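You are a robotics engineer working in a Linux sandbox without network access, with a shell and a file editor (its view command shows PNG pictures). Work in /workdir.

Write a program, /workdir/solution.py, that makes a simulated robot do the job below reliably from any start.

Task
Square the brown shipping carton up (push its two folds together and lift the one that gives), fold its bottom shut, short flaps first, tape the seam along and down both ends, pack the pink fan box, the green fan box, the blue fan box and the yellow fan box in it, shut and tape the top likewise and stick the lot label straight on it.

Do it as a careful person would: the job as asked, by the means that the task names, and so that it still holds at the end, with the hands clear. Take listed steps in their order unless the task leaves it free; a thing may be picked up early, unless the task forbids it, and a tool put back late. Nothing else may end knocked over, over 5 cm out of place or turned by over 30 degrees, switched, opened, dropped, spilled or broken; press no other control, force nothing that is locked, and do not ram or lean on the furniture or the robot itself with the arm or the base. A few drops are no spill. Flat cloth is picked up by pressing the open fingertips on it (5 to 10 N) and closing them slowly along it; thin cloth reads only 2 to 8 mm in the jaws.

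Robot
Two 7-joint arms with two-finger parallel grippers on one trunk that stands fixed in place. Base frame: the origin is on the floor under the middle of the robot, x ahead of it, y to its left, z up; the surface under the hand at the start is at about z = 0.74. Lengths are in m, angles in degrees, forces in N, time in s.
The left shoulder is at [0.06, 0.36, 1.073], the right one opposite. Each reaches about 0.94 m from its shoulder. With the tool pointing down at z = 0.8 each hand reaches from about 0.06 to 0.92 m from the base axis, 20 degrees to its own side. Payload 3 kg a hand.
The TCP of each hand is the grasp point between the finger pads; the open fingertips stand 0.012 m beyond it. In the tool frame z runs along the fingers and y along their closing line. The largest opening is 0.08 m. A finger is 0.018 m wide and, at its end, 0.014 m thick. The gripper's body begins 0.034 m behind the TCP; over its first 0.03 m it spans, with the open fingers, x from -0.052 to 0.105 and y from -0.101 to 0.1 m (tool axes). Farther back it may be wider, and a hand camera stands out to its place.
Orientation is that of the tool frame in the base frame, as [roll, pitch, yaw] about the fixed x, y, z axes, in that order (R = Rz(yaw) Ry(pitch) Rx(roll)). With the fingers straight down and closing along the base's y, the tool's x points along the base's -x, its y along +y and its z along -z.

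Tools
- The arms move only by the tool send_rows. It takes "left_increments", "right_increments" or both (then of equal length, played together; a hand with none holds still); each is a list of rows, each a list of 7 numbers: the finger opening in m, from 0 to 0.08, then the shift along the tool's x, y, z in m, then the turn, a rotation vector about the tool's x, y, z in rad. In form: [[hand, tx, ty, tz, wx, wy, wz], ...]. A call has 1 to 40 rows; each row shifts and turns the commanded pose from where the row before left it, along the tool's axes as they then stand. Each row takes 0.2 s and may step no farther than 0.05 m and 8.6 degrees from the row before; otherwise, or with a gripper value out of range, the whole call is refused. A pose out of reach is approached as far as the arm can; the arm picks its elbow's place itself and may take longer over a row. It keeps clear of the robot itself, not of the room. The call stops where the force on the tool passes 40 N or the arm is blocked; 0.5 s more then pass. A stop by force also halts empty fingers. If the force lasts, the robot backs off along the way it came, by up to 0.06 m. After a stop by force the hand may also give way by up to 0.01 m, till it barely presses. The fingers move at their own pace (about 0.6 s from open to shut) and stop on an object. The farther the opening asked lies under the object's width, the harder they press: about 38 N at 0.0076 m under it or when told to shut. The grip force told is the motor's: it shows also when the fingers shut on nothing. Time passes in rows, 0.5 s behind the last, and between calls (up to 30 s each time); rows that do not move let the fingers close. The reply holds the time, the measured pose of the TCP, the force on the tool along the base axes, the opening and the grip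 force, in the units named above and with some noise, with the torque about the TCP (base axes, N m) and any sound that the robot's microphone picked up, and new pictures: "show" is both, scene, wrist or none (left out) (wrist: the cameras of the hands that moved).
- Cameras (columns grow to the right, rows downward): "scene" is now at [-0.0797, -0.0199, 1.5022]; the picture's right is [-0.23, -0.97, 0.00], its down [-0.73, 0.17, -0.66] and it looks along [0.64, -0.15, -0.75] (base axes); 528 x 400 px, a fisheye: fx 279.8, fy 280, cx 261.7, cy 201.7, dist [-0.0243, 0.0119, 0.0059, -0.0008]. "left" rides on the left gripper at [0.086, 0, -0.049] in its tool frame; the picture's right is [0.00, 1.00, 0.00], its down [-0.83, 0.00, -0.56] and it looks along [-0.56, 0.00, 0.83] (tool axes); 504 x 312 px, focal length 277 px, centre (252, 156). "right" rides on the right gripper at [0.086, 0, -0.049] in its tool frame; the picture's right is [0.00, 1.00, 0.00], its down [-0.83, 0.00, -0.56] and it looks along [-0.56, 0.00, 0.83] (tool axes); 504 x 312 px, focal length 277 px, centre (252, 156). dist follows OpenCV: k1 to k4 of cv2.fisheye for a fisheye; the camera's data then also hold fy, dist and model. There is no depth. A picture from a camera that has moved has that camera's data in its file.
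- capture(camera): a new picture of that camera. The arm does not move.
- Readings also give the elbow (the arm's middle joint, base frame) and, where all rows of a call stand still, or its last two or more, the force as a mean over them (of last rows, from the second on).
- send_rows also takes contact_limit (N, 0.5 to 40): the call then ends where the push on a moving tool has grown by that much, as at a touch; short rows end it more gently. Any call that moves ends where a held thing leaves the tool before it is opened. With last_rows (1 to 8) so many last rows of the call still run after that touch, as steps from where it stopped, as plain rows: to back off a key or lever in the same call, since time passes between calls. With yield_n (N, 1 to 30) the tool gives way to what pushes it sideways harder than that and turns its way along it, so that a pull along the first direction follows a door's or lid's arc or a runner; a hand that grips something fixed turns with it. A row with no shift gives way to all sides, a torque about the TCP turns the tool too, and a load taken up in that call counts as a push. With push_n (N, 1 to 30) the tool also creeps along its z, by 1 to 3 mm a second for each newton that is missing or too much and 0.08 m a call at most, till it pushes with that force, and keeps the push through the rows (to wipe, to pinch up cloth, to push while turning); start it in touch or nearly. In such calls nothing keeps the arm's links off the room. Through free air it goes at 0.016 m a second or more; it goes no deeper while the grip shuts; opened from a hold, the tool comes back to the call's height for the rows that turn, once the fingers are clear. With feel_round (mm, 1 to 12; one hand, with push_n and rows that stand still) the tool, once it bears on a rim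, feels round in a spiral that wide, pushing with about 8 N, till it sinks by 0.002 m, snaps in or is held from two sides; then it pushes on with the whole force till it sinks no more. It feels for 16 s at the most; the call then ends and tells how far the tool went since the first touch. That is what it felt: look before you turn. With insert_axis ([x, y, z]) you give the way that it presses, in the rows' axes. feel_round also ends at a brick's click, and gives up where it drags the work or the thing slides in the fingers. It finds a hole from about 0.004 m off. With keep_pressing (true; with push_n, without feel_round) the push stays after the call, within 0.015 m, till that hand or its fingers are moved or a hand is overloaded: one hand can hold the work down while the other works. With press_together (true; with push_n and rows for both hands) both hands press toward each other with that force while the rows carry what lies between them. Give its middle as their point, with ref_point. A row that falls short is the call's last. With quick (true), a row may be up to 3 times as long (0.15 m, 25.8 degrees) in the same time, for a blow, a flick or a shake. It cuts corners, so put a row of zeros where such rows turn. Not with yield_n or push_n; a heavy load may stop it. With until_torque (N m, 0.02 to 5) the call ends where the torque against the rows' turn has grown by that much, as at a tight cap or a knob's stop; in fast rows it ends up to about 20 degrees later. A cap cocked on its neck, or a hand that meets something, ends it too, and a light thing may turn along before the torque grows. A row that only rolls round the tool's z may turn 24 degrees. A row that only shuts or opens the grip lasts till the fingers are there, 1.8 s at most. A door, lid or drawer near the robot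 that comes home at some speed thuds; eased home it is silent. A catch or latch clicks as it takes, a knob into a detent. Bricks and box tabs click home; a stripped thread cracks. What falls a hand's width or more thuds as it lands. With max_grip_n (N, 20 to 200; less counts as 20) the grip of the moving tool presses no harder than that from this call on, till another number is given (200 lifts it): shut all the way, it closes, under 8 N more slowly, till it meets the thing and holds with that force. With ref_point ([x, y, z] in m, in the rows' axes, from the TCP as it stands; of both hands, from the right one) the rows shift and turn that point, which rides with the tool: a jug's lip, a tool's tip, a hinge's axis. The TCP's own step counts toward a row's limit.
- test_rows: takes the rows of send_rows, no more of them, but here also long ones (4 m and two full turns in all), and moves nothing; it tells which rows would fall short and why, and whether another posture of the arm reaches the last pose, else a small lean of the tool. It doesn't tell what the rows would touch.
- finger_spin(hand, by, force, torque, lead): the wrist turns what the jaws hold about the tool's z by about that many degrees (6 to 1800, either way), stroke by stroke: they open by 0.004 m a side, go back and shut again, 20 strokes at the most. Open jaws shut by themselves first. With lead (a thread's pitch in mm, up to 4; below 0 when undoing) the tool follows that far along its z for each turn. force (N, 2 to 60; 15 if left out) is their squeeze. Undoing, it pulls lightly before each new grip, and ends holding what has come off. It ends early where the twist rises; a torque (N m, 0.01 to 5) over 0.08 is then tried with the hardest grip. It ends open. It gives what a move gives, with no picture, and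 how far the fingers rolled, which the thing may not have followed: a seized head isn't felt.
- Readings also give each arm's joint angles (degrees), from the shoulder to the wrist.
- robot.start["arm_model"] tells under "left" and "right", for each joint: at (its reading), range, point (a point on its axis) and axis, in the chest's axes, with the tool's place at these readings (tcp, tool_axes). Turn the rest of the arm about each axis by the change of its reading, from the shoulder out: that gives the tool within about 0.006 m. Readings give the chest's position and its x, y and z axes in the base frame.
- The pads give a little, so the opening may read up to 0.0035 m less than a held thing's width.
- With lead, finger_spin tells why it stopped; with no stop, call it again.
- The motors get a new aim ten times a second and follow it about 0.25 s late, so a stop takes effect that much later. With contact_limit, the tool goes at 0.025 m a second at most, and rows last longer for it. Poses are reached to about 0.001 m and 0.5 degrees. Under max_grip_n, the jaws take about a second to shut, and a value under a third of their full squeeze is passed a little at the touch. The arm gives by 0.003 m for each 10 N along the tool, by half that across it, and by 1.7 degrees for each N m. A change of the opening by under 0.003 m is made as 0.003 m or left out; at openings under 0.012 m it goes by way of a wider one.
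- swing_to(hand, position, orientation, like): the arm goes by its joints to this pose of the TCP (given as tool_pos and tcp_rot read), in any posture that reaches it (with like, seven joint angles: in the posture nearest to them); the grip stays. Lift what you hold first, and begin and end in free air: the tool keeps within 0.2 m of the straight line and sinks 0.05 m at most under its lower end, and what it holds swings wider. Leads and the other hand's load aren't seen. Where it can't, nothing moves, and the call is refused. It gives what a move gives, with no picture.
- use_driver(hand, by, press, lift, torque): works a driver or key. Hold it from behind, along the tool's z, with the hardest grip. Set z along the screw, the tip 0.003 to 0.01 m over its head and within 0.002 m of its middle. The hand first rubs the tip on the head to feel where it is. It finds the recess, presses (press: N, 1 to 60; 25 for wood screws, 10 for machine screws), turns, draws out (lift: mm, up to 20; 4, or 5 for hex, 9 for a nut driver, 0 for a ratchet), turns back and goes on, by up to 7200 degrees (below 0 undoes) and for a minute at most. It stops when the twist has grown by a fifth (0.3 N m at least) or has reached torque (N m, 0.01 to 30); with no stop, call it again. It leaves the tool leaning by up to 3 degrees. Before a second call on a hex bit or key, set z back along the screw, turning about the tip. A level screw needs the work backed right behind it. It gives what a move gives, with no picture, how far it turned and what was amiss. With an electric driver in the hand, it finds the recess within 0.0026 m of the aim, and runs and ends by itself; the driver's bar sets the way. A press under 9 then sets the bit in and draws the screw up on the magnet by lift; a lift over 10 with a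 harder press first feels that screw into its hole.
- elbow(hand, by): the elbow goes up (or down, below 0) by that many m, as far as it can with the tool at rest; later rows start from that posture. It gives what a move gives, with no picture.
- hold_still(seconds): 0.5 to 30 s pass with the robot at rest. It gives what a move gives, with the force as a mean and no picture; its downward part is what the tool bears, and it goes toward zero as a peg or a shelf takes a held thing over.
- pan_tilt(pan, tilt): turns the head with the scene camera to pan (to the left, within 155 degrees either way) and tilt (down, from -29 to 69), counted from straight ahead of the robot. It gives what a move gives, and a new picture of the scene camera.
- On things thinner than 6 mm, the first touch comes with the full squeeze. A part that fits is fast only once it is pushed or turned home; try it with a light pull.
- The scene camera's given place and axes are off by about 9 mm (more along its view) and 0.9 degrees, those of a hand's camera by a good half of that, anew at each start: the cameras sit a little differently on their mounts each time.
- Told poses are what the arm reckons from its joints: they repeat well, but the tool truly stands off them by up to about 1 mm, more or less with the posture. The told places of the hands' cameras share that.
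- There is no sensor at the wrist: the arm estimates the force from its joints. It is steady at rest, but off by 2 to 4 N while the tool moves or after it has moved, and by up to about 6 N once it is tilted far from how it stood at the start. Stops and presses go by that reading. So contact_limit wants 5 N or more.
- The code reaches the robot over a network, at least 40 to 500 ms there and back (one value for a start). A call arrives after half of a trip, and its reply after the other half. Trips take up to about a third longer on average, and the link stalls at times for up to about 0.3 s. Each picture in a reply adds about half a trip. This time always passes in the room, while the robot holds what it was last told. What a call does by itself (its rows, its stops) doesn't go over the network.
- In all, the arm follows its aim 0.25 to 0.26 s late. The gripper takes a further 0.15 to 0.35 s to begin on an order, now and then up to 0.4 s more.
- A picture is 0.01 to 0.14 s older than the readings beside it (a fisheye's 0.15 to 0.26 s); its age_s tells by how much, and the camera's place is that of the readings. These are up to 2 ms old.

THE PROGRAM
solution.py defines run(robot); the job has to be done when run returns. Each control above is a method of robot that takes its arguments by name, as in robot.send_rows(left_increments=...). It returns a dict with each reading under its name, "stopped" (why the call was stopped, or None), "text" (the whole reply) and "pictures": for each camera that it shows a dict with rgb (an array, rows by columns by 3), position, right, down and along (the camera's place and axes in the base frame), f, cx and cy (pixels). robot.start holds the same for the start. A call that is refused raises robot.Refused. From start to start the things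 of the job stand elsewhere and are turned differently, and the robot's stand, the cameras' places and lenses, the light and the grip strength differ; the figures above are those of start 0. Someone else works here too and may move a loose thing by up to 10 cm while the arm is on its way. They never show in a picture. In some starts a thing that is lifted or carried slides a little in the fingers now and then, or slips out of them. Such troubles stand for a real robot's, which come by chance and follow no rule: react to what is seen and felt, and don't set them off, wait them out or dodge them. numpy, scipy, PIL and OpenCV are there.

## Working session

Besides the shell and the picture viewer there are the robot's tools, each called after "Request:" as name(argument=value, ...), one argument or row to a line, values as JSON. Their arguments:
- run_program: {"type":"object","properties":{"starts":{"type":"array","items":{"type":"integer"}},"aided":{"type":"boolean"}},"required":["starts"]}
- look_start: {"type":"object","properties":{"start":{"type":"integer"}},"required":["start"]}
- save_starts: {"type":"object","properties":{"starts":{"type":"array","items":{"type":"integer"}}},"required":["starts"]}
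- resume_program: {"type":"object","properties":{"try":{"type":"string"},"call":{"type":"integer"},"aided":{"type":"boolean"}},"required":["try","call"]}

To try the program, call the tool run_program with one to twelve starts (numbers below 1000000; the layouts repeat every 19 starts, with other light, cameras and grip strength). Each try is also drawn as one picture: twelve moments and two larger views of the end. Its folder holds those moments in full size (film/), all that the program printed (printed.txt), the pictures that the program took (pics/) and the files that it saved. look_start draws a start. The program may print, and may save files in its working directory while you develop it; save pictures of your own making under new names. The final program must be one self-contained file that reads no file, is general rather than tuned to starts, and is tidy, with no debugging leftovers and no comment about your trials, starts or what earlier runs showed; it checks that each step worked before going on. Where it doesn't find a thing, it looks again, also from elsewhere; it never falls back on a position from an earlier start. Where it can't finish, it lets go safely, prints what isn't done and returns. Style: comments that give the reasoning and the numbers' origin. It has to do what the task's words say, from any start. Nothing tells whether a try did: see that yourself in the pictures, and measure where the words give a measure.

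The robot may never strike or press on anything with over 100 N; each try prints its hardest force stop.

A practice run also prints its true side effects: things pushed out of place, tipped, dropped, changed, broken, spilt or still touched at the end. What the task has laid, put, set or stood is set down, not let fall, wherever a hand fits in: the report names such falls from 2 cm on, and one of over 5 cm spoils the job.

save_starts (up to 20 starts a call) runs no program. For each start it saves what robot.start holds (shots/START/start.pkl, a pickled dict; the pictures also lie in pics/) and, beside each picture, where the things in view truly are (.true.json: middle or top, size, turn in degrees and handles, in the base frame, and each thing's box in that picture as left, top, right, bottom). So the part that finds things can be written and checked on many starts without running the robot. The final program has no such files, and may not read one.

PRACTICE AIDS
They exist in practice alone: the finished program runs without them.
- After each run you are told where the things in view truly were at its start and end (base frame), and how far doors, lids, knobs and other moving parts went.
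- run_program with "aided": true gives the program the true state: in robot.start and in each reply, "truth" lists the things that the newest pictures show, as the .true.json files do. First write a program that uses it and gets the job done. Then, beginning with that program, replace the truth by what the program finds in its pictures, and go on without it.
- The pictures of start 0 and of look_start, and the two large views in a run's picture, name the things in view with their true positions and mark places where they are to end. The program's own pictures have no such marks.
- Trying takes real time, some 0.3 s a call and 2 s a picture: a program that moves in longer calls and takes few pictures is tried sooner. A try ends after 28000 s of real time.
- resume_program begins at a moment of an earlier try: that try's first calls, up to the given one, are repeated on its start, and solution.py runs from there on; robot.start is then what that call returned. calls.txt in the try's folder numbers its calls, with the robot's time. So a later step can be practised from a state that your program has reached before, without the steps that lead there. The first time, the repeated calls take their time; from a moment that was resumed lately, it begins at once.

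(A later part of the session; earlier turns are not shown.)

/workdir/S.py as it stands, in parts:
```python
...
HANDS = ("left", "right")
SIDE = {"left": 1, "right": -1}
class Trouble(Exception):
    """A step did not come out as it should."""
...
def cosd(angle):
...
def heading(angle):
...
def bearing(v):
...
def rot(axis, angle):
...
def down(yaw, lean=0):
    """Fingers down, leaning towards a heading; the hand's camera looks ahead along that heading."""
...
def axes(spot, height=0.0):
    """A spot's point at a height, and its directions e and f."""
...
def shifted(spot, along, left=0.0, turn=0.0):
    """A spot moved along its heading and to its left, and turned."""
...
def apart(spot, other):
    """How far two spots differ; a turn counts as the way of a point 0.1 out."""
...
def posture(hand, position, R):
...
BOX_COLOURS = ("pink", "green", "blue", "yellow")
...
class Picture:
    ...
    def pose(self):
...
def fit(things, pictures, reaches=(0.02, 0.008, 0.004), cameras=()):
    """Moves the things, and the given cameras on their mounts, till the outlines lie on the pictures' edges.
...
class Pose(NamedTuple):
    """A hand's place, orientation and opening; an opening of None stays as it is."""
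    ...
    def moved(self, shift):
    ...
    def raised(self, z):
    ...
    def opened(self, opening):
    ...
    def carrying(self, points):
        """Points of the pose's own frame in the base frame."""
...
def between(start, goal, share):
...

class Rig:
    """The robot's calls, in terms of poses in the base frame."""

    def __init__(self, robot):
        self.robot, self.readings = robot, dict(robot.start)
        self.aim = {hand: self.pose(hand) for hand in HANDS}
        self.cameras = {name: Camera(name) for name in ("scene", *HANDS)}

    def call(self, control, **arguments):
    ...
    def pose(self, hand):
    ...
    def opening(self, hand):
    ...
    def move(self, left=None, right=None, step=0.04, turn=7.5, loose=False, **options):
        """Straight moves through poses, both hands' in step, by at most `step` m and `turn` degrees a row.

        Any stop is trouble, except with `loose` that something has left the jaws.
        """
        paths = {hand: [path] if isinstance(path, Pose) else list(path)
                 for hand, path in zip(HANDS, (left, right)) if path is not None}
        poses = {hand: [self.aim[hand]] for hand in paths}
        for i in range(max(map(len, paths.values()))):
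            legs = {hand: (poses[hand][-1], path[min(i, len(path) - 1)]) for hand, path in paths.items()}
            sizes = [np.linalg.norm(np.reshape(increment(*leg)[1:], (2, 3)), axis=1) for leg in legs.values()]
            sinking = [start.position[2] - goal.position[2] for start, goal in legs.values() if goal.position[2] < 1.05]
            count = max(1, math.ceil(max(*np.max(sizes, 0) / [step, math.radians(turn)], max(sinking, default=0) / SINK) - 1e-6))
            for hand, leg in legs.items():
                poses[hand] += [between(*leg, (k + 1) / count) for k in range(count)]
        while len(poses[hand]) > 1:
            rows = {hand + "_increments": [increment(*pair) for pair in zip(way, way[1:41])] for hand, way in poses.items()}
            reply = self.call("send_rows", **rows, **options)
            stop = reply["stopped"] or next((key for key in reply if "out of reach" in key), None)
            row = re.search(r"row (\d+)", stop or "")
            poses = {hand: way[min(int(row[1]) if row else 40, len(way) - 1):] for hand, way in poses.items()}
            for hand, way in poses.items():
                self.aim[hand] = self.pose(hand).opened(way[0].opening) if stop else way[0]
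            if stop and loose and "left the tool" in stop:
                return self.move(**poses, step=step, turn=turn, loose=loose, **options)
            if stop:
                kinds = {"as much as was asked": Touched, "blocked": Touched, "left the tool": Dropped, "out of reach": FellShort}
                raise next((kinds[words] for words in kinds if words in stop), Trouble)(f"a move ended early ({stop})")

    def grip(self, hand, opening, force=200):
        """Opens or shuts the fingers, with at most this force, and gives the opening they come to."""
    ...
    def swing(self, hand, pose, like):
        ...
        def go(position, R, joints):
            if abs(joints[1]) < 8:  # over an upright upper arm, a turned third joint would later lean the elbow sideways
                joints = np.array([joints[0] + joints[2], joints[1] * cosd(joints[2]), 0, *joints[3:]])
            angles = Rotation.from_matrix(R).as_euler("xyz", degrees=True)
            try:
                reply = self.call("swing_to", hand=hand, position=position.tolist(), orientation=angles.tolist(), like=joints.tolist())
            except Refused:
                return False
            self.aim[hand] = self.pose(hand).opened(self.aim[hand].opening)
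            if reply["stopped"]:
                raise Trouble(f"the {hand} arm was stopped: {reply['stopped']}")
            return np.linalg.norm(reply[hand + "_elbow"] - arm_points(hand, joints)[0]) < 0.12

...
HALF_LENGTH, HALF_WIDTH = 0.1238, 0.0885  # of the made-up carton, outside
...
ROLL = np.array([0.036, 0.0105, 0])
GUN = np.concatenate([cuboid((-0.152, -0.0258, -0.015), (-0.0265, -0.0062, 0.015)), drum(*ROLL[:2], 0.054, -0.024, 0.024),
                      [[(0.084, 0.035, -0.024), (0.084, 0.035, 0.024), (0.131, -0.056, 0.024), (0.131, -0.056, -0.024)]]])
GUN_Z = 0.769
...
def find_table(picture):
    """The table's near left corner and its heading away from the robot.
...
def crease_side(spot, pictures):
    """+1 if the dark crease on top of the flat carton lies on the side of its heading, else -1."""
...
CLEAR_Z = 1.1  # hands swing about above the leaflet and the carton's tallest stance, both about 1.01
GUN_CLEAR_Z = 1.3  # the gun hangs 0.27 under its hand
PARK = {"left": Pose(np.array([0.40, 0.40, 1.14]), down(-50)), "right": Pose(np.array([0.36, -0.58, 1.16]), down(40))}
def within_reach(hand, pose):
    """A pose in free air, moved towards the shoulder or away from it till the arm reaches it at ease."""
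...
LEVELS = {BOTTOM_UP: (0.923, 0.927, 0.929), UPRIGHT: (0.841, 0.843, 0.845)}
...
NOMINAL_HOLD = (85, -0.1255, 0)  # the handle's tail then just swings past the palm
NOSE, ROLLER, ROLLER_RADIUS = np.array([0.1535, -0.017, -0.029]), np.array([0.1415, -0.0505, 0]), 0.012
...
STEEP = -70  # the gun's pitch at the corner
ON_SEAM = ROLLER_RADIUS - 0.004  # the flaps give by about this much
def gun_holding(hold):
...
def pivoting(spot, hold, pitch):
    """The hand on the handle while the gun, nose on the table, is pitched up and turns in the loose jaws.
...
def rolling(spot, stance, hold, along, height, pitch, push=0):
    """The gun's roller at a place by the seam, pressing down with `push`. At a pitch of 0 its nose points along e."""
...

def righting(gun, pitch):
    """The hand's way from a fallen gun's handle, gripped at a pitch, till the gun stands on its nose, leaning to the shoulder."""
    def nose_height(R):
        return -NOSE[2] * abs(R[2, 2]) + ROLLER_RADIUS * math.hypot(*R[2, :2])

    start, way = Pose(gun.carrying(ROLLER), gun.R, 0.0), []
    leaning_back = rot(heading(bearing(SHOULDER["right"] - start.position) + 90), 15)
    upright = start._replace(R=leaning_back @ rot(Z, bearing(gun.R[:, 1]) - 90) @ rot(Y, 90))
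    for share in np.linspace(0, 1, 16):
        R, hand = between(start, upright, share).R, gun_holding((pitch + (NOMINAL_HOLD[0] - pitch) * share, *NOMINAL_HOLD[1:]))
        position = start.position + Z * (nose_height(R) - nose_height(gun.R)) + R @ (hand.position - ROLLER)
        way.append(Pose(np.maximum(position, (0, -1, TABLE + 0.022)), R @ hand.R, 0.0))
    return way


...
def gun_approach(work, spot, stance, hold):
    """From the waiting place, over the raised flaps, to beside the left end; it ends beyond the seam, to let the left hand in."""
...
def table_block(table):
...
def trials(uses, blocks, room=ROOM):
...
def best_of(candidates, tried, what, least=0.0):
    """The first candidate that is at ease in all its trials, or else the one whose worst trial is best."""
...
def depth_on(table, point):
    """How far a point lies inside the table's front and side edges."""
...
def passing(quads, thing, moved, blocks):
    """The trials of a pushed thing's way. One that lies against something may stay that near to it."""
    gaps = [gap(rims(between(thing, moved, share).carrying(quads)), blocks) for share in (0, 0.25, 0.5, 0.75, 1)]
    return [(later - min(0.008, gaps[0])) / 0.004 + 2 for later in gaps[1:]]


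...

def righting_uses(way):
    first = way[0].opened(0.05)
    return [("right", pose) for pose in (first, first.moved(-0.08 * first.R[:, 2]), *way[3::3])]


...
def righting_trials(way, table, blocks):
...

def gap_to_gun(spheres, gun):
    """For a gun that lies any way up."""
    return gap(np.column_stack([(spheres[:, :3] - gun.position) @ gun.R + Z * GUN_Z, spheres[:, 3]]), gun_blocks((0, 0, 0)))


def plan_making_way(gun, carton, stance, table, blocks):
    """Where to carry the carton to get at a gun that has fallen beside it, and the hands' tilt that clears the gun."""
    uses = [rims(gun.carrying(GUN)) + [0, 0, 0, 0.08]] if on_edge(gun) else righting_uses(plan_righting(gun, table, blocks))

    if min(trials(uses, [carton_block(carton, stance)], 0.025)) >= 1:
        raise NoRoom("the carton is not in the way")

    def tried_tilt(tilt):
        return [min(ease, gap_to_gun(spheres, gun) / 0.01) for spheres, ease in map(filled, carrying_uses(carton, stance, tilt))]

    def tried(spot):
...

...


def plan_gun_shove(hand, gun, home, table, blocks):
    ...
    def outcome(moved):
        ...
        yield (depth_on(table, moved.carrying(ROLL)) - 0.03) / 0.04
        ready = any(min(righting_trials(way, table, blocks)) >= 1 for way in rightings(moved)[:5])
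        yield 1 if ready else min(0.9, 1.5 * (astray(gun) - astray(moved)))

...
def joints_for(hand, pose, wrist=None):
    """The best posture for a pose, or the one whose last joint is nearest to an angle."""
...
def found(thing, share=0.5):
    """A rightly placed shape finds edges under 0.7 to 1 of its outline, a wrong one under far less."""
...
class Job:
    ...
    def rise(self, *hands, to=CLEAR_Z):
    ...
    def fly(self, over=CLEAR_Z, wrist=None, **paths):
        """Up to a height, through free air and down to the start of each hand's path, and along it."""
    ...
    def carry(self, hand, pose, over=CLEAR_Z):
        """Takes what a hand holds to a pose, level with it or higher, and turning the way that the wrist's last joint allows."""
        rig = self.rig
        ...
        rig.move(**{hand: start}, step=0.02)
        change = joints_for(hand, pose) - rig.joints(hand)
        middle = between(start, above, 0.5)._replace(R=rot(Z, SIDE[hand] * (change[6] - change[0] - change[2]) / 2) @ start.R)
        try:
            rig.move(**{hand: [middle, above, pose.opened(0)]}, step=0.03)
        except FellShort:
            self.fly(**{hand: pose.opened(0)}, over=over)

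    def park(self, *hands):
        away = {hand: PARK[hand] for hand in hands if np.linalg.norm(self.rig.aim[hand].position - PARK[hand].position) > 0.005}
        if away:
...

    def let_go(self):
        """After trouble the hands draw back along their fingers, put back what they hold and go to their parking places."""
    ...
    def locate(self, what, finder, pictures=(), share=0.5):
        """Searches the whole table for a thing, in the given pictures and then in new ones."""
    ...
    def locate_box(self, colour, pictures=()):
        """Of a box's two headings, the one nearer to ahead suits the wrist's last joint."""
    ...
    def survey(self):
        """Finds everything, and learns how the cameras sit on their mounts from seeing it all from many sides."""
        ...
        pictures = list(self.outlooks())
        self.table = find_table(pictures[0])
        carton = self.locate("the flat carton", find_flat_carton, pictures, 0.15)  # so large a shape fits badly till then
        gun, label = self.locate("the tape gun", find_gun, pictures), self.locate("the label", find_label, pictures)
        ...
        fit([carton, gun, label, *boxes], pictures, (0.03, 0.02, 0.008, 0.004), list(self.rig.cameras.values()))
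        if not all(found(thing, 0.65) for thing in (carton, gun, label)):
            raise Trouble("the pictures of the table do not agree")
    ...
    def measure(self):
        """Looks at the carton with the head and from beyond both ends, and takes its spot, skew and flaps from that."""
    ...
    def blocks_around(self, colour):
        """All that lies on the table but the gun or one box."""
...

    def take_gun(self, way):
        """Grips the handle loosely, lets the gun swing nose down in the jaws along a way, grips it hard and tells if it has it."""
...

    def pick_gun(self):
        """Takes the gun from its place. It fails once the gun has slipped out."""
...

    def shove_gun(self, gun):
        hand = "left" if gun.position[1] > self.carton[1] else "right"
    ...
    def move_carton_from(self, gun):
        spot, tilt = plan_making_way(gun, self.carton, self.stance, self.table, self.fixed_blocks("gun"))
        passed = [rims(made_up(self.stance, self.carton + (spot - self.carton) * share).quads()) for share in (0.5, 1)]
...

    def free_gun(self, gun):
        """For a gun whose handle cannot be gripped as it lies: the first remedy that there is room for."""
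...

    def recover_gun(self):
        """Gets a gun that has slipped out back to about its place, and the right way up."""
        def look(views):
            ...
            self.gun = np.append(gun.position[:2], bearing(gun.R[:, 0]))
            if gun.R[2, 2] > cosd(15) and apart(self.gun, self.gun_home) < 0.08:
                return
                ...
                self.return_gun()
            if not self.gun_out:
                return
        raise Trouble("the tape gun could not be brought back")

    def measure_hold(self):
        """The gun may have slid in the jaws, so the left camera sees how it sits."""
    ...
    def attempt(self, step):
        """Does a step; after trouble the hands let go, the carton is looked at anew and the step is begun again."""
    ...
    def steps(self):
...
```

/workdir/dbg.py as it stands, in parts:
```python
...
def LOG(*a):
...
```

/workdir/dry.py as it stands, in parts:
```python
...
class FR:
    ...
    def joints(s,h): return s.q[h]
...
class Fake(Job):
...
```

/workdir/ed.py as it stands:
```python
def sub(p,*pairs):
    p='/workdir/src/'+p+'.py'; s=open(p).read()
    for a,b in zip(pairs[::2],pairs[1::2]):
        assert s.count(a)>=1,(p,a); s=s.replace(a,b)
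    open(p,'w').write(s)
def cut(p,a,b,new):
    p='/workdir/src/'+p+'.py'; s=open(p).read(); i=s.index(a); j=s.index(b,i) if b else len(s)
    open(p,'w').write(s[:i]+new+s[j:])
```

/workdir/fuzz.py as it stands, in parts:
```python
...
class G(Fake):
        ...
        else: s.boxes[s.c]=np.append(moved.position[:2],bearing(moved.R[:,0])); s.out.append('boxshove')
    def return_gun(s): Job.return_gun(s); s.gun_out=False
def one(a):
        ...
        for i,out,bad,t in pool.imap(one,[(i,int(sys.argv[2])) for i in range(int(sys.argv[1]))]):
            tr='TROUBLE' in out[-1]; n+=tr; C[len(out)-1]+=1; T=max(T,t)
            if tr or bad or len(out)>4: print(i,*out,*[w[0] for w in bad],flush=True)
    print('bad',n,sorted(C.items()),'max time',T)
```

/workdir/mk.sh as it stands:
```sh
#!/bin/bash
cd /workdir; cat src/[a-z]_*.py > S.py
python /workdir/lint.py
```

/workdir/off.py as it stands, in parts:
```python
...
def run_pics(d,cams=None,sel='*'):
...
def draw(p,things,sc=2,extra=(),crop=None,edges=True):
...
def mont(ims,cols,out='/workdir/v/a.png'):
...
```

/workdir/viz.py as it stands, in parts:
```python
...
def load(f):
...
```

```bash
cd /workdir && cat > k136.py <<'E'
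from off import *
import sys,S
_f=S.fit
def ff(t,p,*a,**k):
    _f(t,p,*a,**k); global TH
    if len(p)>1 or t[0].colour=='card': print([(x.colour,x.values.round(3),round(x.match,2)) for x in t])
    if len(p)>1: TH=t
S.fit=ff
for r in ('140_start154','141_start178'):
    ps,cams=run_pics('runs/'+r,sel='00[0-6]')
    j=Job.__new__(Job); j.park=lambda *a:None; j.outlooks=lambda:iter(ps)
    class R: cameras=cams; call=staticmethod(lambda *a,**k:None)
    j.rig=R
    try: j.survey()
    except Trouble as e: print(e)
    print({n:c.error for n,c in cams.items()})
mont([draw(p,TH,1.3) for p in ps[:6]],3)
E
python k136.py; grep "FIT.*p007_s', 'p008" runs/141_start178/log.txt | cut -c1-130
```

```text
[('card', array([ 0.736, -0.338, 91.764]), 0.47)]
[('card', array([ 0.703, -0.346, 91.208]), 0.98), ('gun', array([ 0.69 , -0.671, 18.243]), 0.89), ('white', array([ 0.806,  0.017, 24.985]), 0.56), ('pink', array([ 0.569, -0.053, -7.776]), 0.93), ('green', array([ 0.562,  0.036, -9.735]), 0.81), ('blue', array([  0.627,   0.206, -39.936]), 0.9), ('yellow', array([  0.839,   0.186, -49.184]), 0.88)]
the pictures of the table do not agree
{'scene': array([ 0.0002, -0.0066,  0.0136, -0.029 ,  0.0114,  0.0036]), 'left': array([-0.0021, -0.0078,  0.001 ,  0.0015, -0.0073, -0.0028]), 'right': array([-0.005 , -0.0001, -0.0094, -0.0085,  0.0043, -0.0028])}
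[('card', array([ 0.616, -0.395, 95.272]), 0.38)]
[('card', array([ 0.571, -0.391, 96.741]), 0.96), ('gun', array([ 0.604, -0.676,  7.027]), 0.93), ('white', array([ 0.774, -0.085, 26.256]), 0.61), ('pink', array([ 0.569, -0.119, -0.29 ]), 0.46), ('green', array([ 0.544,  0.02 , 23.059]), 0.89), ('blue', array([ 0.561,  0.17 , 21.094]), 0.92), ('yellow', array([  0.786,   0.103, -43.373]), 0.19)]
the pictures of the table do not agree
{'scene': array([ 0.0038,  0.0018,  0.0116, -0.0341,  0.003 , -0.0006]), 'left': array([-0.0044,  0.009 ,  0.0054, -0.0088, -0.0067,  0.0012]), 'right': array([ 0.0014,  0.0003,  0.0018, -0.0013,  0.0155, -0.0019])}
FIT card ['p007_s', 'p008_l', 'p009_l'] [ 0.5714 -0.3915 96.7583] m0.95 n1595 | true [0.562, -0.307, 0.742] -83.0 0 bbf=0.0 btf=0.
FIT gun ['p007_s', 'p008_l', 'p009_l'] [ 0.604  -0.6759  7.0482] m0.94 n317 | true [0.603, -0.674, 0.769] 7.0 0 
FIT white ['p007_s', 'p008_l', 'p009_l'] [ 0.744  -0.1006 26.1145] m1.00 n281 | true [0.745, -0.101, 0.815] -64.0 0 
FIT pink ['p007_s', 'p008_l', 'p009_l'] [ 0.53   -0.1187 -0.0118] m0.92 n392 | true [0.53, -0.119, 0.759] 0.0 0 
FIT green ['p007_s', 'p008_l', 'p009_l'] [ 0.544   0.0195 22.9459] m0.88 n365 | true [0.544, 0.019, 0.759] -157.0 0 
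FIT blue ['p007_s', 'p008_l', 'p009_l'] [ 0.5608  0.1696 21.0072] m0.93 n265 | true [0.561, 0.169, 0.759] -159.0 0 
FIT yellow ['p007_s', 'p008_l', 'p009_l'] [  0.7644   0.0826 -46.6222] m0.84 n215 | true [0.765, 0.082, 0.759] -47.0 0 
```

```bash
cd /workdir && cat > p13.py <<'E'
from ed import *
cut('g_job','        self.table = find_table(pictures[0])\n        carton = self.locate','        if not all(found(thing, 0.65)','''        for share in (0.15, 0.5):  # till the head camera's error is known, shapes fit badly and may be 0.05 off
            self.table = find_table(pictures[0])
            carton = self.locate("the flat carton", find_flat_carton, pictures, share)
            gun, label = self.locate("the tape gun", find_gun, pictures), self.locate("the label", find_label, pictures)
            boxes = [self.locate_box(colour, pictures) for colour in BOX_COLOURS]
            if crease_side(carton.spot, pictures[:1]) < 0:
                carton.values[2] += 180
            fit([carton, gun, label, *boxes], pictures, (0.03, 0.02, 0.008, 0.004), list(self.rig.cameras.values()))
''')
sub('e_poses','def righting(gun','''def towing(gun, lean):
    """The hand on the handle of a gun that lies flat, either side up."""
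    return Pose(gun.carrying(gun_holding(NOMINAL_HOLD).position), down(bearing(gun.R[:, 0]), lean), 0.0).raised(GUN_Z)


def righting(gun''')
cut('f_plan','def righting_uses(','def gap_to_gun','''def handle_uses(way):
    """The right hand comes at the gun's handle and takes it along a way."""
    first = way[0].opened(0.05)
    return [("right", pose) for pose in (first, first.moved(-0.08 * first.R[:, 2]), *way[3::3])]


def handle_trials(way, table, blocks):
    yield -way[0].R[2, 2] / cosd(45)
    yield from trials(handle_uses(way), [*blocks, table_block(table)], 0.008)


def rightings(gun):
    """The ways to stand a fallen gun on its nose, the most upright grip first."""
    return sorted((righting(gun, pitch) for pitch in range(0, 171, 10)), key=lambda way: way[0].R[2, 2])


def plan_righting(gun, table, blocks):
    return best_of(rightings(gun), partial(handle_trials, table=table, blocks=blocks), "standing the tape gun up", least=0.8)


def on_edge(gun):
    return abs(gun.R[2, 2]) < 0.5


TOWING_LEANS = (0, -15, 15, -30, 30)


def plan_towing(gun, home, table, blocks):
    """The hand's way that drags a gun lying flat to its place: straight, or to one side first."""
    def way(via, lean):
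        return [towing(between(a, b, share), lean) for a, b in ((gun, via), (via, goal)) for share in np.linspace(0, 1, 8)]

    def tried(candidate):
        via = candidate[0]
        yield float(abs(gun.R[2, 2]) > cosd(15))
        yield (depth_on(table, via.carrying(ROLL)) - 0.03) / 0.04
        yield from passing(GUN, gun, via, blocks) + passing(GUN, via, goal, blocks)
        yield from handle_trials(way(*candidate), table, blocks)

    goal = Pose(axes(home, gun.position[2])[0], rot(Z, home[2] - bearing(gun.R[:, 0])) @ gun.R, 0.0)
    vias = [between(gun, goal, 0.5)] + [gun.moved(heading(angle) * aside) for aside in (0.08, 0.16) for angle in range(0, 360, 30)]
    return way(*best_of(itertools.product(vias, TOWING_LEANS), tried, "dragging the tape gun", least=0.8))


''')
sub('f_plan','def plan_making_way(gun, carton','def plan_making_way(gun, home, carton',
'righting_uses(plan_righting(gun, table, blocks))\n\n','handle_uses(plan_towing(gun, home, table, blocks))\n',
'''        ready = any(min(righting_trials(way, table, blocks)) >= 1 for way in rightings(moved)[:5])
''','''        ways = rightings(moved)[:5] if hand == "left" else [[towing(moved, lean)] for lean in TOWING_LEANS]
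        ready = any(min(handle_trials(way, table, blocks)) >= 1 for way in ways)
''',"for share in (0, 0.25, 0.5, 0.75, 1)]\n    return [(later","for share in np.linspace(0, 1, 7)]\n    return [(later")
sub('g_job','plan_making_way(gun, self.carton','plan_making_way(gun, self.gun_home, self.carton')
cut('g_job','    def take_gun(','    def pick_gun(','''    def grip_handle(self, pose):
        """Shuts the fingers loosely on the gun's handle, which is 0.022 wide, and tells if they have it."""
        self.rig.move(right=[pose.opened(0.05).moved(-back * pose.R[:, 2]) for back in (0.04, 0)], step=0.005, contact_limit=10)
        return 0.016 < self.rig.grip("right", 0, 20) < 0.028

    def take_gun(self, way):
        """Lets the gun swing nose down in the loose jaws along a way, grips it hard and tells if it has it."""
        rig = self.rig
        with contextlib.suppress(Touched, Dropped):
            if self.grip_handle(way[0]):
                self.gun_out, self.hold, self.put_back = True, NOMINAL_HOLD, self.withdraw_gun
                rig.move(right=way[1:], step=0.012)
                if rig.grip("right", 0) > 0.016:
                    rig.move(right=rig.aim["right"].moved(Z * 0.05), step=0.015)
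                    return True
        self.put_back = None
        rig.grip("right", 0.05)
        return False

''')
sub('g_job','    def shove_gun(','''    def tow_gun(self, gun):
        way = plan_towing(gun, self.gun_home, self.table, self.blocks_around("gun"))
        self.fly(right=way[0].opened(0.05).moved(-0.08 * way[0].R[:, 2]), wrist=-40)  # as the last joint stands at its place
        with contextlib.suppress(Touched, Dropped, FellShort):
            if self.grip_handle(way[0]):
                self.rig.move(right=way, step=0.008, turn=3)
        self.rig.grip("right", 0.05)

    def lift_gun(self, gun):
        way = plan_righting(gun, self.table, self.blocks_around("gun"))
        self.fly(right=way[0].opened(0.05).moved(-0.08 * way[0].R[:, 2]))
        if self.take_gun(way):
            if (gun.carrying(ROLLER) - axes(self.carton)[0]) @ heading(self.carton[2]) > -HALF_LENGTH - 0.06:
                self.rise("right", to=GUN_CLEAR_Z)
            self.measure_hold()  # a gun that lay upside down does not swing all the way round
            self.return_gun()

    def shove_gun(''')
cut('g_job','    def free_gun(','    def recover_gun','''    def fetch_gun(self, gun):
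        """One step towards a fallen gun lying at its place: the first remedy that there is room for."""
        remedies = [self.tow_gun, self.lift_gun] if gun.R[2, 2] > 0 else [self.lift_gun, self.tow_gun]
        remedies += [self.shove_gun, self.move_carton_from] if on_edge(gun) else [self.move_carton_from, self.shove_gun]
        for remedy in (*remedies, self.move_boxes_from):
            with contextlib.suppress(NoRoom):
                return remedy(gun)
        raise Trouble("there is no room for the fingers at the tape gun")

''')
cut('g_job','            if gun.R[2, 2] > cosd(15) and apart','            if not self.gun_out:\n                return\n        raise Trouble("the tape gun could not be b','''            self.gun_out = gun.R[2, 2] < cosd(15) or apart(self.gun, self.gun_home) > 0.03
            if self.gun_out:
                self.fetch_gun(gun)
''')
sub('g_job','back to about its place','back to its place')
s=open('fuzz.py').read()
s=s.replace("    def return_gun(s)","""    def tow_gun(s,g): Job.tow_gun(s,g); s.out.append('tow'); s.g=Pose(axes(s.gun_home,GUN_Z)[0],rot(Z,s.gun_home[2]-bearing(g.R[:,0]))@g.R,0.0)
    def lift_gun(s,g): Job.lift_gun(s,g); s.out.append('lift')
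    def return_gun(s)""").replace("len(out)>4","len(out)>5").replace("C[len(out)-1]+=1","C[' '.join(o[:4] for o in out[1:3])]+=1").replace("sorted(C.items())","C.most_common(12)")
open('fuzz.py','w').write(s)
E
python p13.py; ./mk.sh; time timeout 500 python fuzz.py 380 -1 2>&1 | cut -c1-330
```

```text
124 edge [ 0.44 -0.33] -56 top=True TROUBLE there is no room for the fingers at the tape gun
191 edge2 [ 0.39 -0.36] 1 top=True TROUBLE there is no room for the fingers at the tape gun
317 edge [ 0.46 -0.4 ] -11 top=True TROUBLE there is no room for the fingers at the tape gun
340 edge [ 0.49 -0.35] -3 top=False carry45[0.01 0.11 0.  ] TROUBLE there is no room for the fingers at the tape gun
358 edge [ 0.54 -0.44] 66 top=True TROUBLE there is no room for the fingers at the tape gun
365 edge [ 0.39 -0.42] -5 top=True TROUBLE there is no room for the fingers at the tape gun
377 edge [ 0.59 -0.44] 60 top=False carry15[0.   0.03 0.  ] carry15[0.   0.01 0.  ] carry15[-0.    0.03  0.  ] shover>[ 0.52 -0.4 ]81 lift
bad 6 [('shov tow', 141), ('tow', 88), ('lift', 67), ('tow lift', 17), ('shov lift', 15), ('carr tow', 13), ('shov carr', 10), ('g>0. carr', 6), ('carr lift', 6), ('carr shov', 6), ('TROU', 5), ('shov p>0.', 1)] max time 8.883039712905884
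real	1m16.091s
user	2m30.146s
sys	0m0.161s
```

```bash
cd /workdir && cat > p14.py <<'E'
from ed import *
cut('g_job','        change = joints_for(hand, pose) - rig.joints(hand)','    def park(','''        change = joints_for(hand, pose) - rig.joints(hand)
        half = rot(Z, SIDE[hand] * (change[6] - change[0] - change[2]) / 2)
        middle = between(start._replace(R=half @ start.R), above._replace(R=half.T @ above.R), 0.5)
        for way in ([within_reach(hand, middle), above], [above]):
            with contextlib.suppress(FellShort):
                return rig.move(**{hand: [*way, pose.opened(0)]}, step=0.03)
        self.fly(**{hand: pose.opened(0)}, over=over)

''')
sub('e_poses','GUN_CLEAR_Z = 1.3 ','GUN_CLEAR_Z = 1.28 ')
E
python p14.py; ./mk.sh; cat > k137.py <<'E'
from dry import *
W=pickle.load(open('works2.pkl','rb'))
for k in range(19):
    out=[]
    for st in LEVELS:
      for turn,key in ((0,(0.11,ON_SEAM,STEEP)),(0,(0.17,-.05,-83)),(0,(-0.1,ON_SEAM,-55)),(180,(0.11,ON_SEAM,STEEP)),(180,(0.17,-.05,-83))):
        j=Fake(k,0,0); j.work=j.carton=W[k][0]; j.stance=st; p=rolling(shifted(j.work,0,0,turn),st,NOMINAL_HOLD,*key); j.rig.aim['right']=p; j.rig.q['right']=joints_for('right',p,-160 if turn else 0)
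        j.rise('right',to=GUN_CLEAR_Z); j.rig.q['right']=joints_for('right',j.rig.aim['right'],-160 if turn else 0)
        M=[]; mv=j.rig.move
        def move(left=None,right=None,**kw):
            a=j.rig.aim['right']
            for b in [right] if isinstance(right,Pose) else right:
                M.extend(posture('right',*between(a,b,s)[:2])[1] for s in np.linspace(0,1,6)); a=b
            j.rig.aim['right']=a
        j.rig.move=move
        j.carry('right',pivoting(j.gun_home,NOMINAL_HOLD,85).moved(Z*0.035)); out.append(round(min(M)))
    print(k,out,end=' ')
E
python k137.py;  time timeout 400 python fuzz.py 57 1 2>&1 | tail -1 | cut -c1-330
```

```text
0 [11, 11, 11, 11, 11, 11, 11, 11, 11, 11] 1 [46, 46, 46, 46, 44, 46, 46, 46, 46, 44] 2 [14, 14, 14, 14, 14, 14, 14, 14, 14, 14] 3 [41, 41, 41, 41, 41, 41, 41, 41, 41, 41] 4 [41, 41, 41, 41, 38, 41, 41, 41, 41, 38] 5 [14, 14, 14, 10, 14, 14, 14, 14, 10, 14] 6 [11, 11, 11, 11, 11, 11, 11, 11, 11, 11] 7 [11, 11, 11, 11, 11, 11, 11, 11, 11, 11] 8 [15, 15, 15, 15, 15, 15, 15, 15, 15, 15] 9 [20, 20, 20, 20, 20, 20, 20, 20, 20, 20] 10 [18, 18, 18, 18, 18, 18, 18, 18, 18, 18] 11 [39, 39, 39, 37, 38, 39, 39, 39, 37, 38] 12 [16, 16, 16, 16, 16, 16, 16, 16, 16, 16] 13 [39, 39, 39, 39, 38, 39, 39, 39, 39, 38] 14 [19, 19, 19, 19, 19, 19, 19, 19, 19, 19] 15 [13, 13, 13, 12, 13, 13, 13, 13, 12, 13] 16 [47, 47, 47, 47, 32, 47, 47, 47, 47, 32] 17 [10, 10, 10, 10, 10, 10, 10, 10, 10, 10] 18 [15, 15, 15, 10, 15, 15, 15, 15, 10, 15] bad 25 [('shov shov', 13), ('lift', 12), ('shov lift', 10), ('TROU', 4), ('carr TROU', 2), ('g>0. TROU', 2), ('boxs boxs', 2), ('shov TROU', 2), ('b>0. g>0.', 1), ('p>0. y>0.', 1), ('shov boxs', 1), ('boxs b>0.', 1)] max time 46.11957359313965
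real	5m7.144s
user	9m48.739s
sys	0m0.097s
```

```bash
cd /workdir && sed -n '/    def attempt/,$p' src/g_job.py; cat x81.py; cat ex.py
```

```text
    def attempt(self, step):
        """Does a step; after trouble the hands let go, the carton is looked at anew and the step is begun again."""
        for tries_left in (3, 2, 1, 0):
            try:
                if tries_left < 3 and self.carton is not None:
                    self.measure()
                return step()
            except Trouble as trouble:
                self.let_go()
                if not tries_left:
                    raise
                print(f"Trying again because {trouble}.")

    def steps(self):
        return [("look at the table", self.survey), ("square the carton up", self.square_up),
                ("stand it bottom up", partial(self.turn, TURNS[0])), ("fold the short bottom flaps", self.fold_short_flaps),
                ("fold the long bottom flaps", self.fold_long_flaps), ("tape the bottom", self.tape),
                ("lay it on its side", partial(self.turn, TURNS[1])), ("stand it upright", partial(self.turn, TURNS[2])),
                *[(f"pack the {colour} fan box", partial(self.pack, colour)) for colour in BOX_COLOURS],
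                ("fold the short top flaps", self.fold_short_top_flaps), ("fold the long top flaps", self.fold_long_top_flaps),
                ("tape the top", self.tape), ("stick the label on", self.stick_label),
                ("clear the hands", partial(self.park, *HANDS))]


def run(robot):
    job = Job(robot)
    steps = job.steps()
    for i, (_, step) in enumerate(steps):
        try:
            job.attempt(step)
        except Trouble as trouble:
            print(f"Stopped because {trouble}. Not done: " + "; ".join(name for name, _ in steps[i:]) + ".")
            return
_left = [None]
@_wrap(Rig, 'call')
def _(orig, self, control, **k):
    rows = k.get('right_increments')
    if _left[0] is not None and rows:
        if len(rows) >= _left[0]:
            n = _left[0]; _left[0] = None
            k = dict(right_increments=rows[:n] + [[0.05, *r[1:]] for r in rows[n:n + 3]] + [[0.05, 0, 0, 0, 0, 0, 0]] * 2)
            orig(self, control, **k); self.aim['right'] = self.pose('right').opened(0.05)
            raise Dropped('dropped on purpose')
        _left[0] -= len(rows)
    return orig(self, control, **k)
def exp(job):
    rig = job.rig
    for i, (name, step) in enumerate(job.steps()[:5]):
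        LOG('STEP', i, name)
        try: job.attempt(step)
        except Trouble as t: LOG('TROUBLE', t); print('TROUBLE in', name); return
    pickle.dump((0, (5, {k: tuple(v) if isinstance(v, Stance) else v for k, v in job.__dict__.items() if k not in ("rig", "pictures", "put_back")})), open('state5.pkl', 'wb'))
    r = np.random.default_rng(int(abs(job.label[0]) * 1e6))
    for n in range(NDROP):
        kind = r.choice(['approach', 'approach', 'retreat', 'retreat', 'show']); LOG('DROP', n, kind, rig.readings['clock'], 'work', job.work)
        try:
            job.fetch(); job.pick_gun()
            if kind == 'show':
                _left[0] = int(r.integers(1, 8)); job.carry('right', showing(job.work)['right'], over=GUN_CLEAR_Z)
            else:
                job.measure_hold(); job.fly(left=standing_by(job.carton, job.stance))
                if kind == 'approach':
                    _left[0] = int(r.integers(1, 30)); rig.move(right=gun_approach(job.carton, job.stance, job.hold), step=0.03)
                else:
                    turning = gun_turning(job.work, job.hold); gun = partial(rolling, shifted(job.carton, 0, 0, 180), job.stance, job.hold)
                    rig.move(right=[*turning, gun(0.19, 0.06, -80), gun(0.085, 0.1, STEEP)], step=0.03)
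                    _left[0] = int(r.integers(1, 30)); rig.move(right=[gun(0.19, 0.06, -80), *turning[::-1]], step=0.02)
            _left[0] = 1; rig.grip('right', 0)
        except Trouble as t:
            _left[0] = None
            if 'purpose' in str(t): job.put_back = None
            job.let_go()
        def rec():
            job.measure()
            if job.gun_out: job.recover_gun(); job.measure()
        try: job.attempt(rec)
        except Trouble as t: LOG('TROUBLE', t); print('TROUBLE at drop', n, t); return
        LOG('BACK', job.gun_out, job.gun, job.gun_home, job.carton)
    print('all drops done')
NDROP = 7
#!/usr/bin/env python
"""ex.py file [run_dir step]: solution.py = S + dbg + an experiment (defines exp(job))"""
import sys,subprocess
subprocess.run(['./dev.py','99',*sys.argv[2:]],cwd='/workdir')
s=open('/workdir/solution.py').read()
s=s.replace("    for i, (name, step) in enumerate(steps):\n        if i < first","    LOG('STEP 0'); return exp(job)\n    for i, (name, step) in enumerate(steps):\n        if i < first")
open('/workdir/solution.py','w').write(s+'\n'+open(sys.argv[1]).read())
```

```bash
cd /workdir && grep -n "put_back" src/g_job.py | cut -c1-140; sed -n '/    def at_ends/,/    def fold_short_flaps/p' src/g_job.py;  sed -n '/    def packed/,/    def attempt/p' src/g_job.py
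```

```text
39:        self.put_back = None  # how to get rid of what a hand holds, should trouble come
101:        if self.put_back:
103:                self.put_back()
104:            self.put_back = None
237:                        self.put_back = partial(self.return_box, self.boxes[colour], grip)
257:        self.put_back = None
289:            self.put_back = None
561:                self.gun_out, self.hold, self.put_back = True, NOMINAL_HOLD, self.withdraw_gun
566:        self.put_back = None
672:        self.put_back = None
812:                self.put_back = None
826:            return self.put_back()
836:        self.put_back = None
    def at_ends(self, point, roll, tilt, *keys):
        """Both hands' paths at the carton's end walls, through pairs of a height and a distance from the middle."""
        return both(at_end, *[(np.append(point[:2], z), self.carton[2], roll, half, tilt) for z, half in keys])

    def clasp(self, point, roll, tilt):
        """Takes the carton between the hands. Each is sent 0.006 into its end wall, which the arms' give makes about 12 N."""
        rig, hands = self.rig, partial(self.at_ends, point, roll, tilt)
        self.fly(**hands((CLEAR_Z, 0.19), (TURN_Z, 0.15), (point[2], 0.14)))
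        self.confirm()
        rig.move(**hands((point[2], 0.131)), step=0.005)
        free = rig.force("left") - rig.force("right")
        rig.move(**hands((point[2], CLASPED)), step=0.003)
        if (rig.force("left") - rig.force("right") - free) @ heading(self.carton[2]) / 2 < 6:
            raise Trouble("the hands did not feel the carton between them")

    def unclasp(self, point, tilt):
        self.rig.move(**self.at_ends(point, 0, tilt, (point[2], 0.13)), step=0.004)
        self.rig.move(**self.at_ends(point, 0, tilt, (point[2], 0.145), (1.0, 0.16)))
        self.rig.move(**self.at_ends(point, 0, 30, (CLEAR_Z, 0.2)))
        self.measure()

    def turn(self, turn):
        """Turns the carton's near side up, and sets it down at the work spot."""
        if self.stance == turn.after:
            return
        rig, start, goal = self.rig, self.carton, landing(turn, self.work)
        self.clear_away(*turn_uses(turn, start, goal, turn.tilt), *work_uses(self.work))
        first, last = turn_grips(turn, start, goal)
        self.clasp(first, -90, 6)
        rig.move(**both(at_end, (first + Z * 0.02, start[2], -90, CLASPED)), step=0.01)
        turning = [(np.append((first + (last - first) * share)[:2], TURN_Z), start[2] + (goal[2] - start[2]) * share,
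                    90 * share - 90, CLASPED) for share in np.linspace(0, 1, 19)]
        try:
            rig.move(**both(at_end, *turning, (last + Z * 0.035, goal[2], 0, CLASPED)), step=0.02)
        except Trouble:  # it is set down as it stood before the hands let go
            rig.move(**both(at_end, turning[0], (first, start[2], -90, CLASPED)), step=0.01)
            raise
        rig.move(**both(at_end, *[(last + Z * 0.035 * (1 - share), goal[2], 0, CLASPED, 6 + (turn.tilt - 6) * min(1, share * 1.15))
                                  for share in np.linspace(0, 1, 13)[1:]]), step=0.003)
        self.carton, self.stance, self.flaps = goal, turn.after, OPEN
        self.unclasp(last, turn.tilt)

    def carry_carton(self, goal, tilt):
        """On its taped bottom the carton slides; on the edges of its flaps it has to be lifted."""
        start, height, up = self.carton, carrying_height(self.stance), 0 if self.stance == UPRIGHT else 0.03
        self.clasp(axes(start, height)[0], 0, tilt)
        for spot, lift, step in ((start, up, 0.008), (goal, up, 0.006), (goal, 0, 0.003)):
            self.rig.move(**both(at_end, (axes(spot, height + lift)[0], spot[2], 0, CLASPED, tilt)), step=step, turn=2)
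        self.carton = goal
        self.unclasp(axes(goal, height)[0], tilt)

    def fetch(self):
        """The arms have room to work on the carton only near the work spot, so one that has strayed is carried back."""
        if apart(self.carton, self.work) > STRAY:
            blocks = self.fixed_blocks() + [box_block(spot) for spot in self.boxes.values()]
            self.carry_carton(self.work, plan_tilt(self.carton, self.work, self.stance, blocks))

    # ------------------------------------------------------------ flaps

    def fold_short_flaps(self):
    def packed(self):
        """The colours that the left hand sees inside the carton, from above it."""
        self.fly(left=inside(self.carton, 1.02, 0, opening=0.08))
        picture = self.rig.picture("left")
        floor = grid(self.carton, np.arange(-0.115, 0.116, 0.005), np.arange(-0.08, 0.081, 0.005), 0.785)
        # A box's top covers 230 of these points; print and shadows take up to half of them.
        return [colour for colour in BOX_COLOURS if picture.sample(picture.mask(colour) * picture.clear, floor).sum() > 40]

    def pack(self, colour):
        """The first two boxes go to the ends, the others between them."""
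        for _ in range(7):
            if self.offered == colour and colour in self.packed():  # it may have got there in spite of trouble
                self.boxes.pop(colour, None)
                return self.measure()
            self.fetch()
            self.locate_boxes()
            try:
                grip = self.pick_box(colour, lambda spot: plan_grip(spot, PACKING_GRIPS, self.blocks_around(colour)))
                self.offered = colour
                self.lay_in(colour, grip, *PLACES[-len(self.boxes)])
            except NoRoom:
                self.move_box(colour, rims(self.carton_shape().quads()))
            except Dropped:
                self.put_back = None
        raise Trouble(f"the {colour} fan box could not be packed")

    def lay_in(self, colour, grip, side, along, pushed_to):
        rig = self.rig

        def at(z, along, roll=0, opening=0.0, across=0.027):
            return inside(self.carton, z, side * along, across, side * roll, opening)

        self.carry_box(at(0.99, 0))
        box = carried(colour, FAN_BOX, rig.pose("left"), box_holding, (grip[1], grip[3], 0), (0.01, 0.005, 8))
        fit([box], [rig.picture("left")])
        # Box and hand share the 0.17 between the long walls only if it is held 0.009 to 0.045 beyond its middle.
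        if found(box) and not (0.011 < box.values[0] < 0.043 and abs(box.values[2]) < 12):
            return self.put_back()
        # The hand's body is nearly as long as the carton, so it gets off the middle only by leaning.
        rig.move(left=[at(z, 0.014, 13) for z in (0.88, 0.84)], step=0.012)
        for along in (along, along - 0.006):  # a finger that lands on a packed box tries again nearer to the middle
            with contextlib.suppress(Touched):
                rig.move(left=[at(0.825, along, 13), at(0.783, along, 13)], step=0.005, contact_limit=10)
            if rig.pose("left").position[2] < 0.798:
                break
        rig.move(left=rig.pose("left").opened(0))  # this takes the wrist off a flap that it may have come to rest on
        rig.grip("left", 0.058)
        self.put_back = None
        rig.move(left=[at(0.815, along - 0.005, 13, 0.058), at(0.83, 0, 0, 0.058)], step=0.008)
        if pushed_to:  # the fingers go down shut beside the box and push it by opening
            opening = min(0.08, 2 * pushed_to)
            first, last = along - 0.039, pushed_to - 0.014 - opening / 2
            rig.grip("left", 0)
            with contextlib.suppress(Touched):
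                rig.move(left=[at(0.82, first), at(0.777, first, across=0.024)], step=0.005, contact_limit=10)
                shares = *np.linspace(0.1, 1, 10), 1, 1
                rig.move(left=[at(0.777, first + (last - first) * share, 0, opening * share, 0.024) for share in shares], loose=True)
            rig.move(left=at(0.8, last - 0.006, 0, opening - 0.01), step=0.01, loose=True)
        rig.move(left=at(1.0, 0, 0, None), step=0.03)

    # ------------------------------------------------------------ the label

    def sight_label(self):
        """Looks at the label from where the left hand is, and tells if it lies where it was thought to."""
        spot, label = self.label, lying("white", LABEL, self.label)
        seen = self.refit(label, "left", "scene")
        self.label = aligned((label if seen else self.locate("the label", find_label)).spot, spot)
        return seen and apart(self.label, spot) < 0.012

    def peel_label(self):
        """Sets the carton aside if need be, pinches the label's loose end and peels it off the feeder."""
        rig = self.rig
        for go in range(1, 7):
            self.park("right")
            self.fly(left=within_reach("left", gaze(np.append(self.label[:2], LABEL_Z), self.label[2], 0.34, 15)))
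            if not self.sight_label():
                continue
            self.label_across, goal, tilt = plan_labelling(self.carton, self.label, self.table, self.fixed_blocks(), go)
            if apart(goal, self.carton) > 0.015:
                self.carry_carton(goal, tilt)
                continue
            before = peeling(self.label, -0.035, 0.04)
            self.fly(left=[before.moved(Z * 0.12), before.moved(Z * 0.03)])
            if self.sight_label():
                break
        else:
            raise Trouble("the label does not stay in its place")
        rig.move(left=[peeling(self.label, pulled, 0.04) for pulled in (-0.035, 0)], step=0.005, contact_limit=16)
        rig.grip("left", 0)
        rig.move(left=[within_reach("left", peeling(self.label, pulled)) for pulled in (0.02, 0.06, 0.115)], step=0.004)
        self.label_on = "hand"
        rig.move(left=within_reach("left", rig.aim["left"].moved(Z * 0.06 - heading(self.label[2]) * 0.03)), step=0.01)

    def place_for_label(self):
        return shifted(self.carton, 0, self.label_across)

    def lay_label(self):
        """The left hand lays the hanging end on and pays the label out; the right one holds that end down."""
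        rig, lay, dab = self.rig, partial(laying, self.place_for_label()), partial(dabbing, self.place_for_label())
        self.park("left")
        left_behind = lying("white", LABEL, self.label)
        fit([left_behind], [rig.picture("scene")])
        if found(left_behind):
            self.label_on = "feeder"
            raise Trouble("the label has stayed on the feeder")
        self.fly(left=lay(0, 0.181), right=dab(-0.1, 0.1))
        self.confirm()
        rig.move(left=lay(0, 0.096), step=0.02)
        # The fingertips stay 0.099, the label's free length, from where its end has come down.
        way = (-0.0105, 0.0874), (-0.001, 0.076), (0.007, 0.0655), (0.0145, 0.055), (0.021, 0.045), (0.026, 0.032), (0.031, 0.028)
        rig.move(left=[lay(*key) for key in way], step=0.004)
        rig.move(right=[dab(-0.08, 0.04), dab(-0.052, 0.012)], step=0.02)
        rig.move(right=[dab(-0.052, -0.003), dab(-0.052, 0.005), dab(-0.03, 0.005), dab(-0.03, -0.003)], step=0.002)
        rig.grip("left", 0.014)
        self.label_on = "carton"
        rig.move(left=[lay(0.055, 0.028, 0.014), lay(0.09, 0.03, 0.014)], step=0.003)
        rig.move(left=lay(0.2, 0.15, 0.014))

    def stick_label(self):
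        rig = self.rig
        if self.label_on == "feeder":
            self.peel_label()
        dab = partial(dabbing, self.place_for_label(), lean=10)  # more upright, so that the hand's camera clears the carton
        if self.label_on == "hand":
            self.lay_label()
        else:
            self.fly(right=dab(-0.03, 0.03))
        for along in (-0.01, 0.01, 0.03, 0.045):
            rig.move(right=[rig.aim["right"].moved(Z * 0.012), dab(along, 0.009)], step=0.008)
            rig.move(right=dab(along, -0.003), step=0.002)
        self.measure()
        label = lying("white", LABEL + Z * (LEVELS[UPRIGHT][2] - LABEL_Z), self.place_for_label())
        fit([label], self.pictures)
        if not found(label) or abs(label.spot[2] - self.carton[2]) > 5:
            raise Trouble("the label does not lie straight on the carton")

    def attempt(self, step):
```

```bash
cd /workdir && cat > p15.py <<'E'
from ed import *
sub('g_job','''        if self.put_back:
            with contextlib.suppress(Dropped):
                self.put_back()
            self.put_back = None
        for hand in HANDS:
            with contextlib.suppress(Trouble):
                self.park(hand)
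''','''        for _ in range(3):
            with contextlib.suppress(Trouble):
                if self.put_back:
                    self.put_back()
                self.put_back = None
        for hand in HANDS:
            with contextlib.suppress(Trouble):
                if self.put_back and rig.opening(hand) > rig.aim[hand].opening + 0.016:
                    self.lower_load(hand)
                self.park(hand)

    def lower_load(self, hand):
        """What cannot be put back is set down on whatever lies under it."""
        with contextlib.suppress(Trouble):
            self.rig.move(**{hand: self.rig.aim[hand].raised(GUN_Z)}, step=0.005, contact_limit=10)
        self.rig.grip(hand, 0.066)
        self.put_back = None
''')
cut('g_job','    def attempt(','    def steps(','''    def attempt(self, step):
        """Does a step; after trouble the hands let go, the carton is looked at anew and the step is begun again.

        It is given up at the fourth trouble. A slip comes by chance and is no sign of a hopeless step, so it counts a third.
        """
        thirds = 0
        while True:
            try:
                if thirds and self.carton is not None:
                    self.measure()
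                return step()
            except Trouble as trouble:
                self.let_go()
                thirds += 1 if isinstance(trouble, Dropped) else 3
                if thirds >= 12:
                    raise
                print(f"Trying again because {trouble}.")

''')
s=open('x81.py').read().replace('gun_approach(job.carton','gun_approach(job.work, job.carton').replace('NDROP = 7','NDROP = 6'); open('x81.py','w').write(s)
s=open('dbg.py').read()+'''
_pt = plan_towing
def plan_towing(*a):
    w = _pt(*a); LOG('TOW', w[0].position.round(3), w[7].position.round(3), w[0].R[:, 2].round(2)); return w
'''; open('dbg.py','w').write(s)
sub('c_rig','''                raise Trouble(f"the {hand} arm was stopped: {reply['stopped']}")''','''                raise trouble_of(reply["stopped"])''',
'''            if stop:
                kinds = {"as much as was asked": Touched, "blocked": Touched, "left the tool": Dropped, "out of reach": FellShort}
                raise next((kinds[words] for words in kinds if words in stop), Trouble)(f"a move ended early ({stop})")
''','''            if stop:
                raise trouble_of(stop)
''','class Rig:','''def trouble_of(stop):
    kinds = {"as much as was asked": Touched, "blocked": Touched, "left the tool": Dropped, "out of reach": FellShort}
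    return next((kinds[words] for words in kinds if words in stop), Trouble)(f"a move ended early ({stop})")


class Rig:''')
E
python p15.py; ./mk.sh; cat gl.sh; ./ex.py x81.py
```

```text
#!/bin/bash
for r in runs/$1_*; do echo "== $r"; grep -h "FALLEN\|LETGO\|STOP\|DRAW\|RIGHT\|MAKEWAY\|elbow\|REFUSED\|SHORT\|BACK\|DROP\|TROUBLE" $r/log.txt | grep -v "as much as was asked\|lift_elbow" | sed 's/; the commanded.*//; s/stopped in //; s/(right hand)//; s/the force on the tool //; s/send_ //; s/(the readings.*//; s/ handle \[[^]]*\]//; s/ \[\[[^]]*\]\]//' | uniq | cut -c1-${2:-170} | head -${3:-30}; done
```

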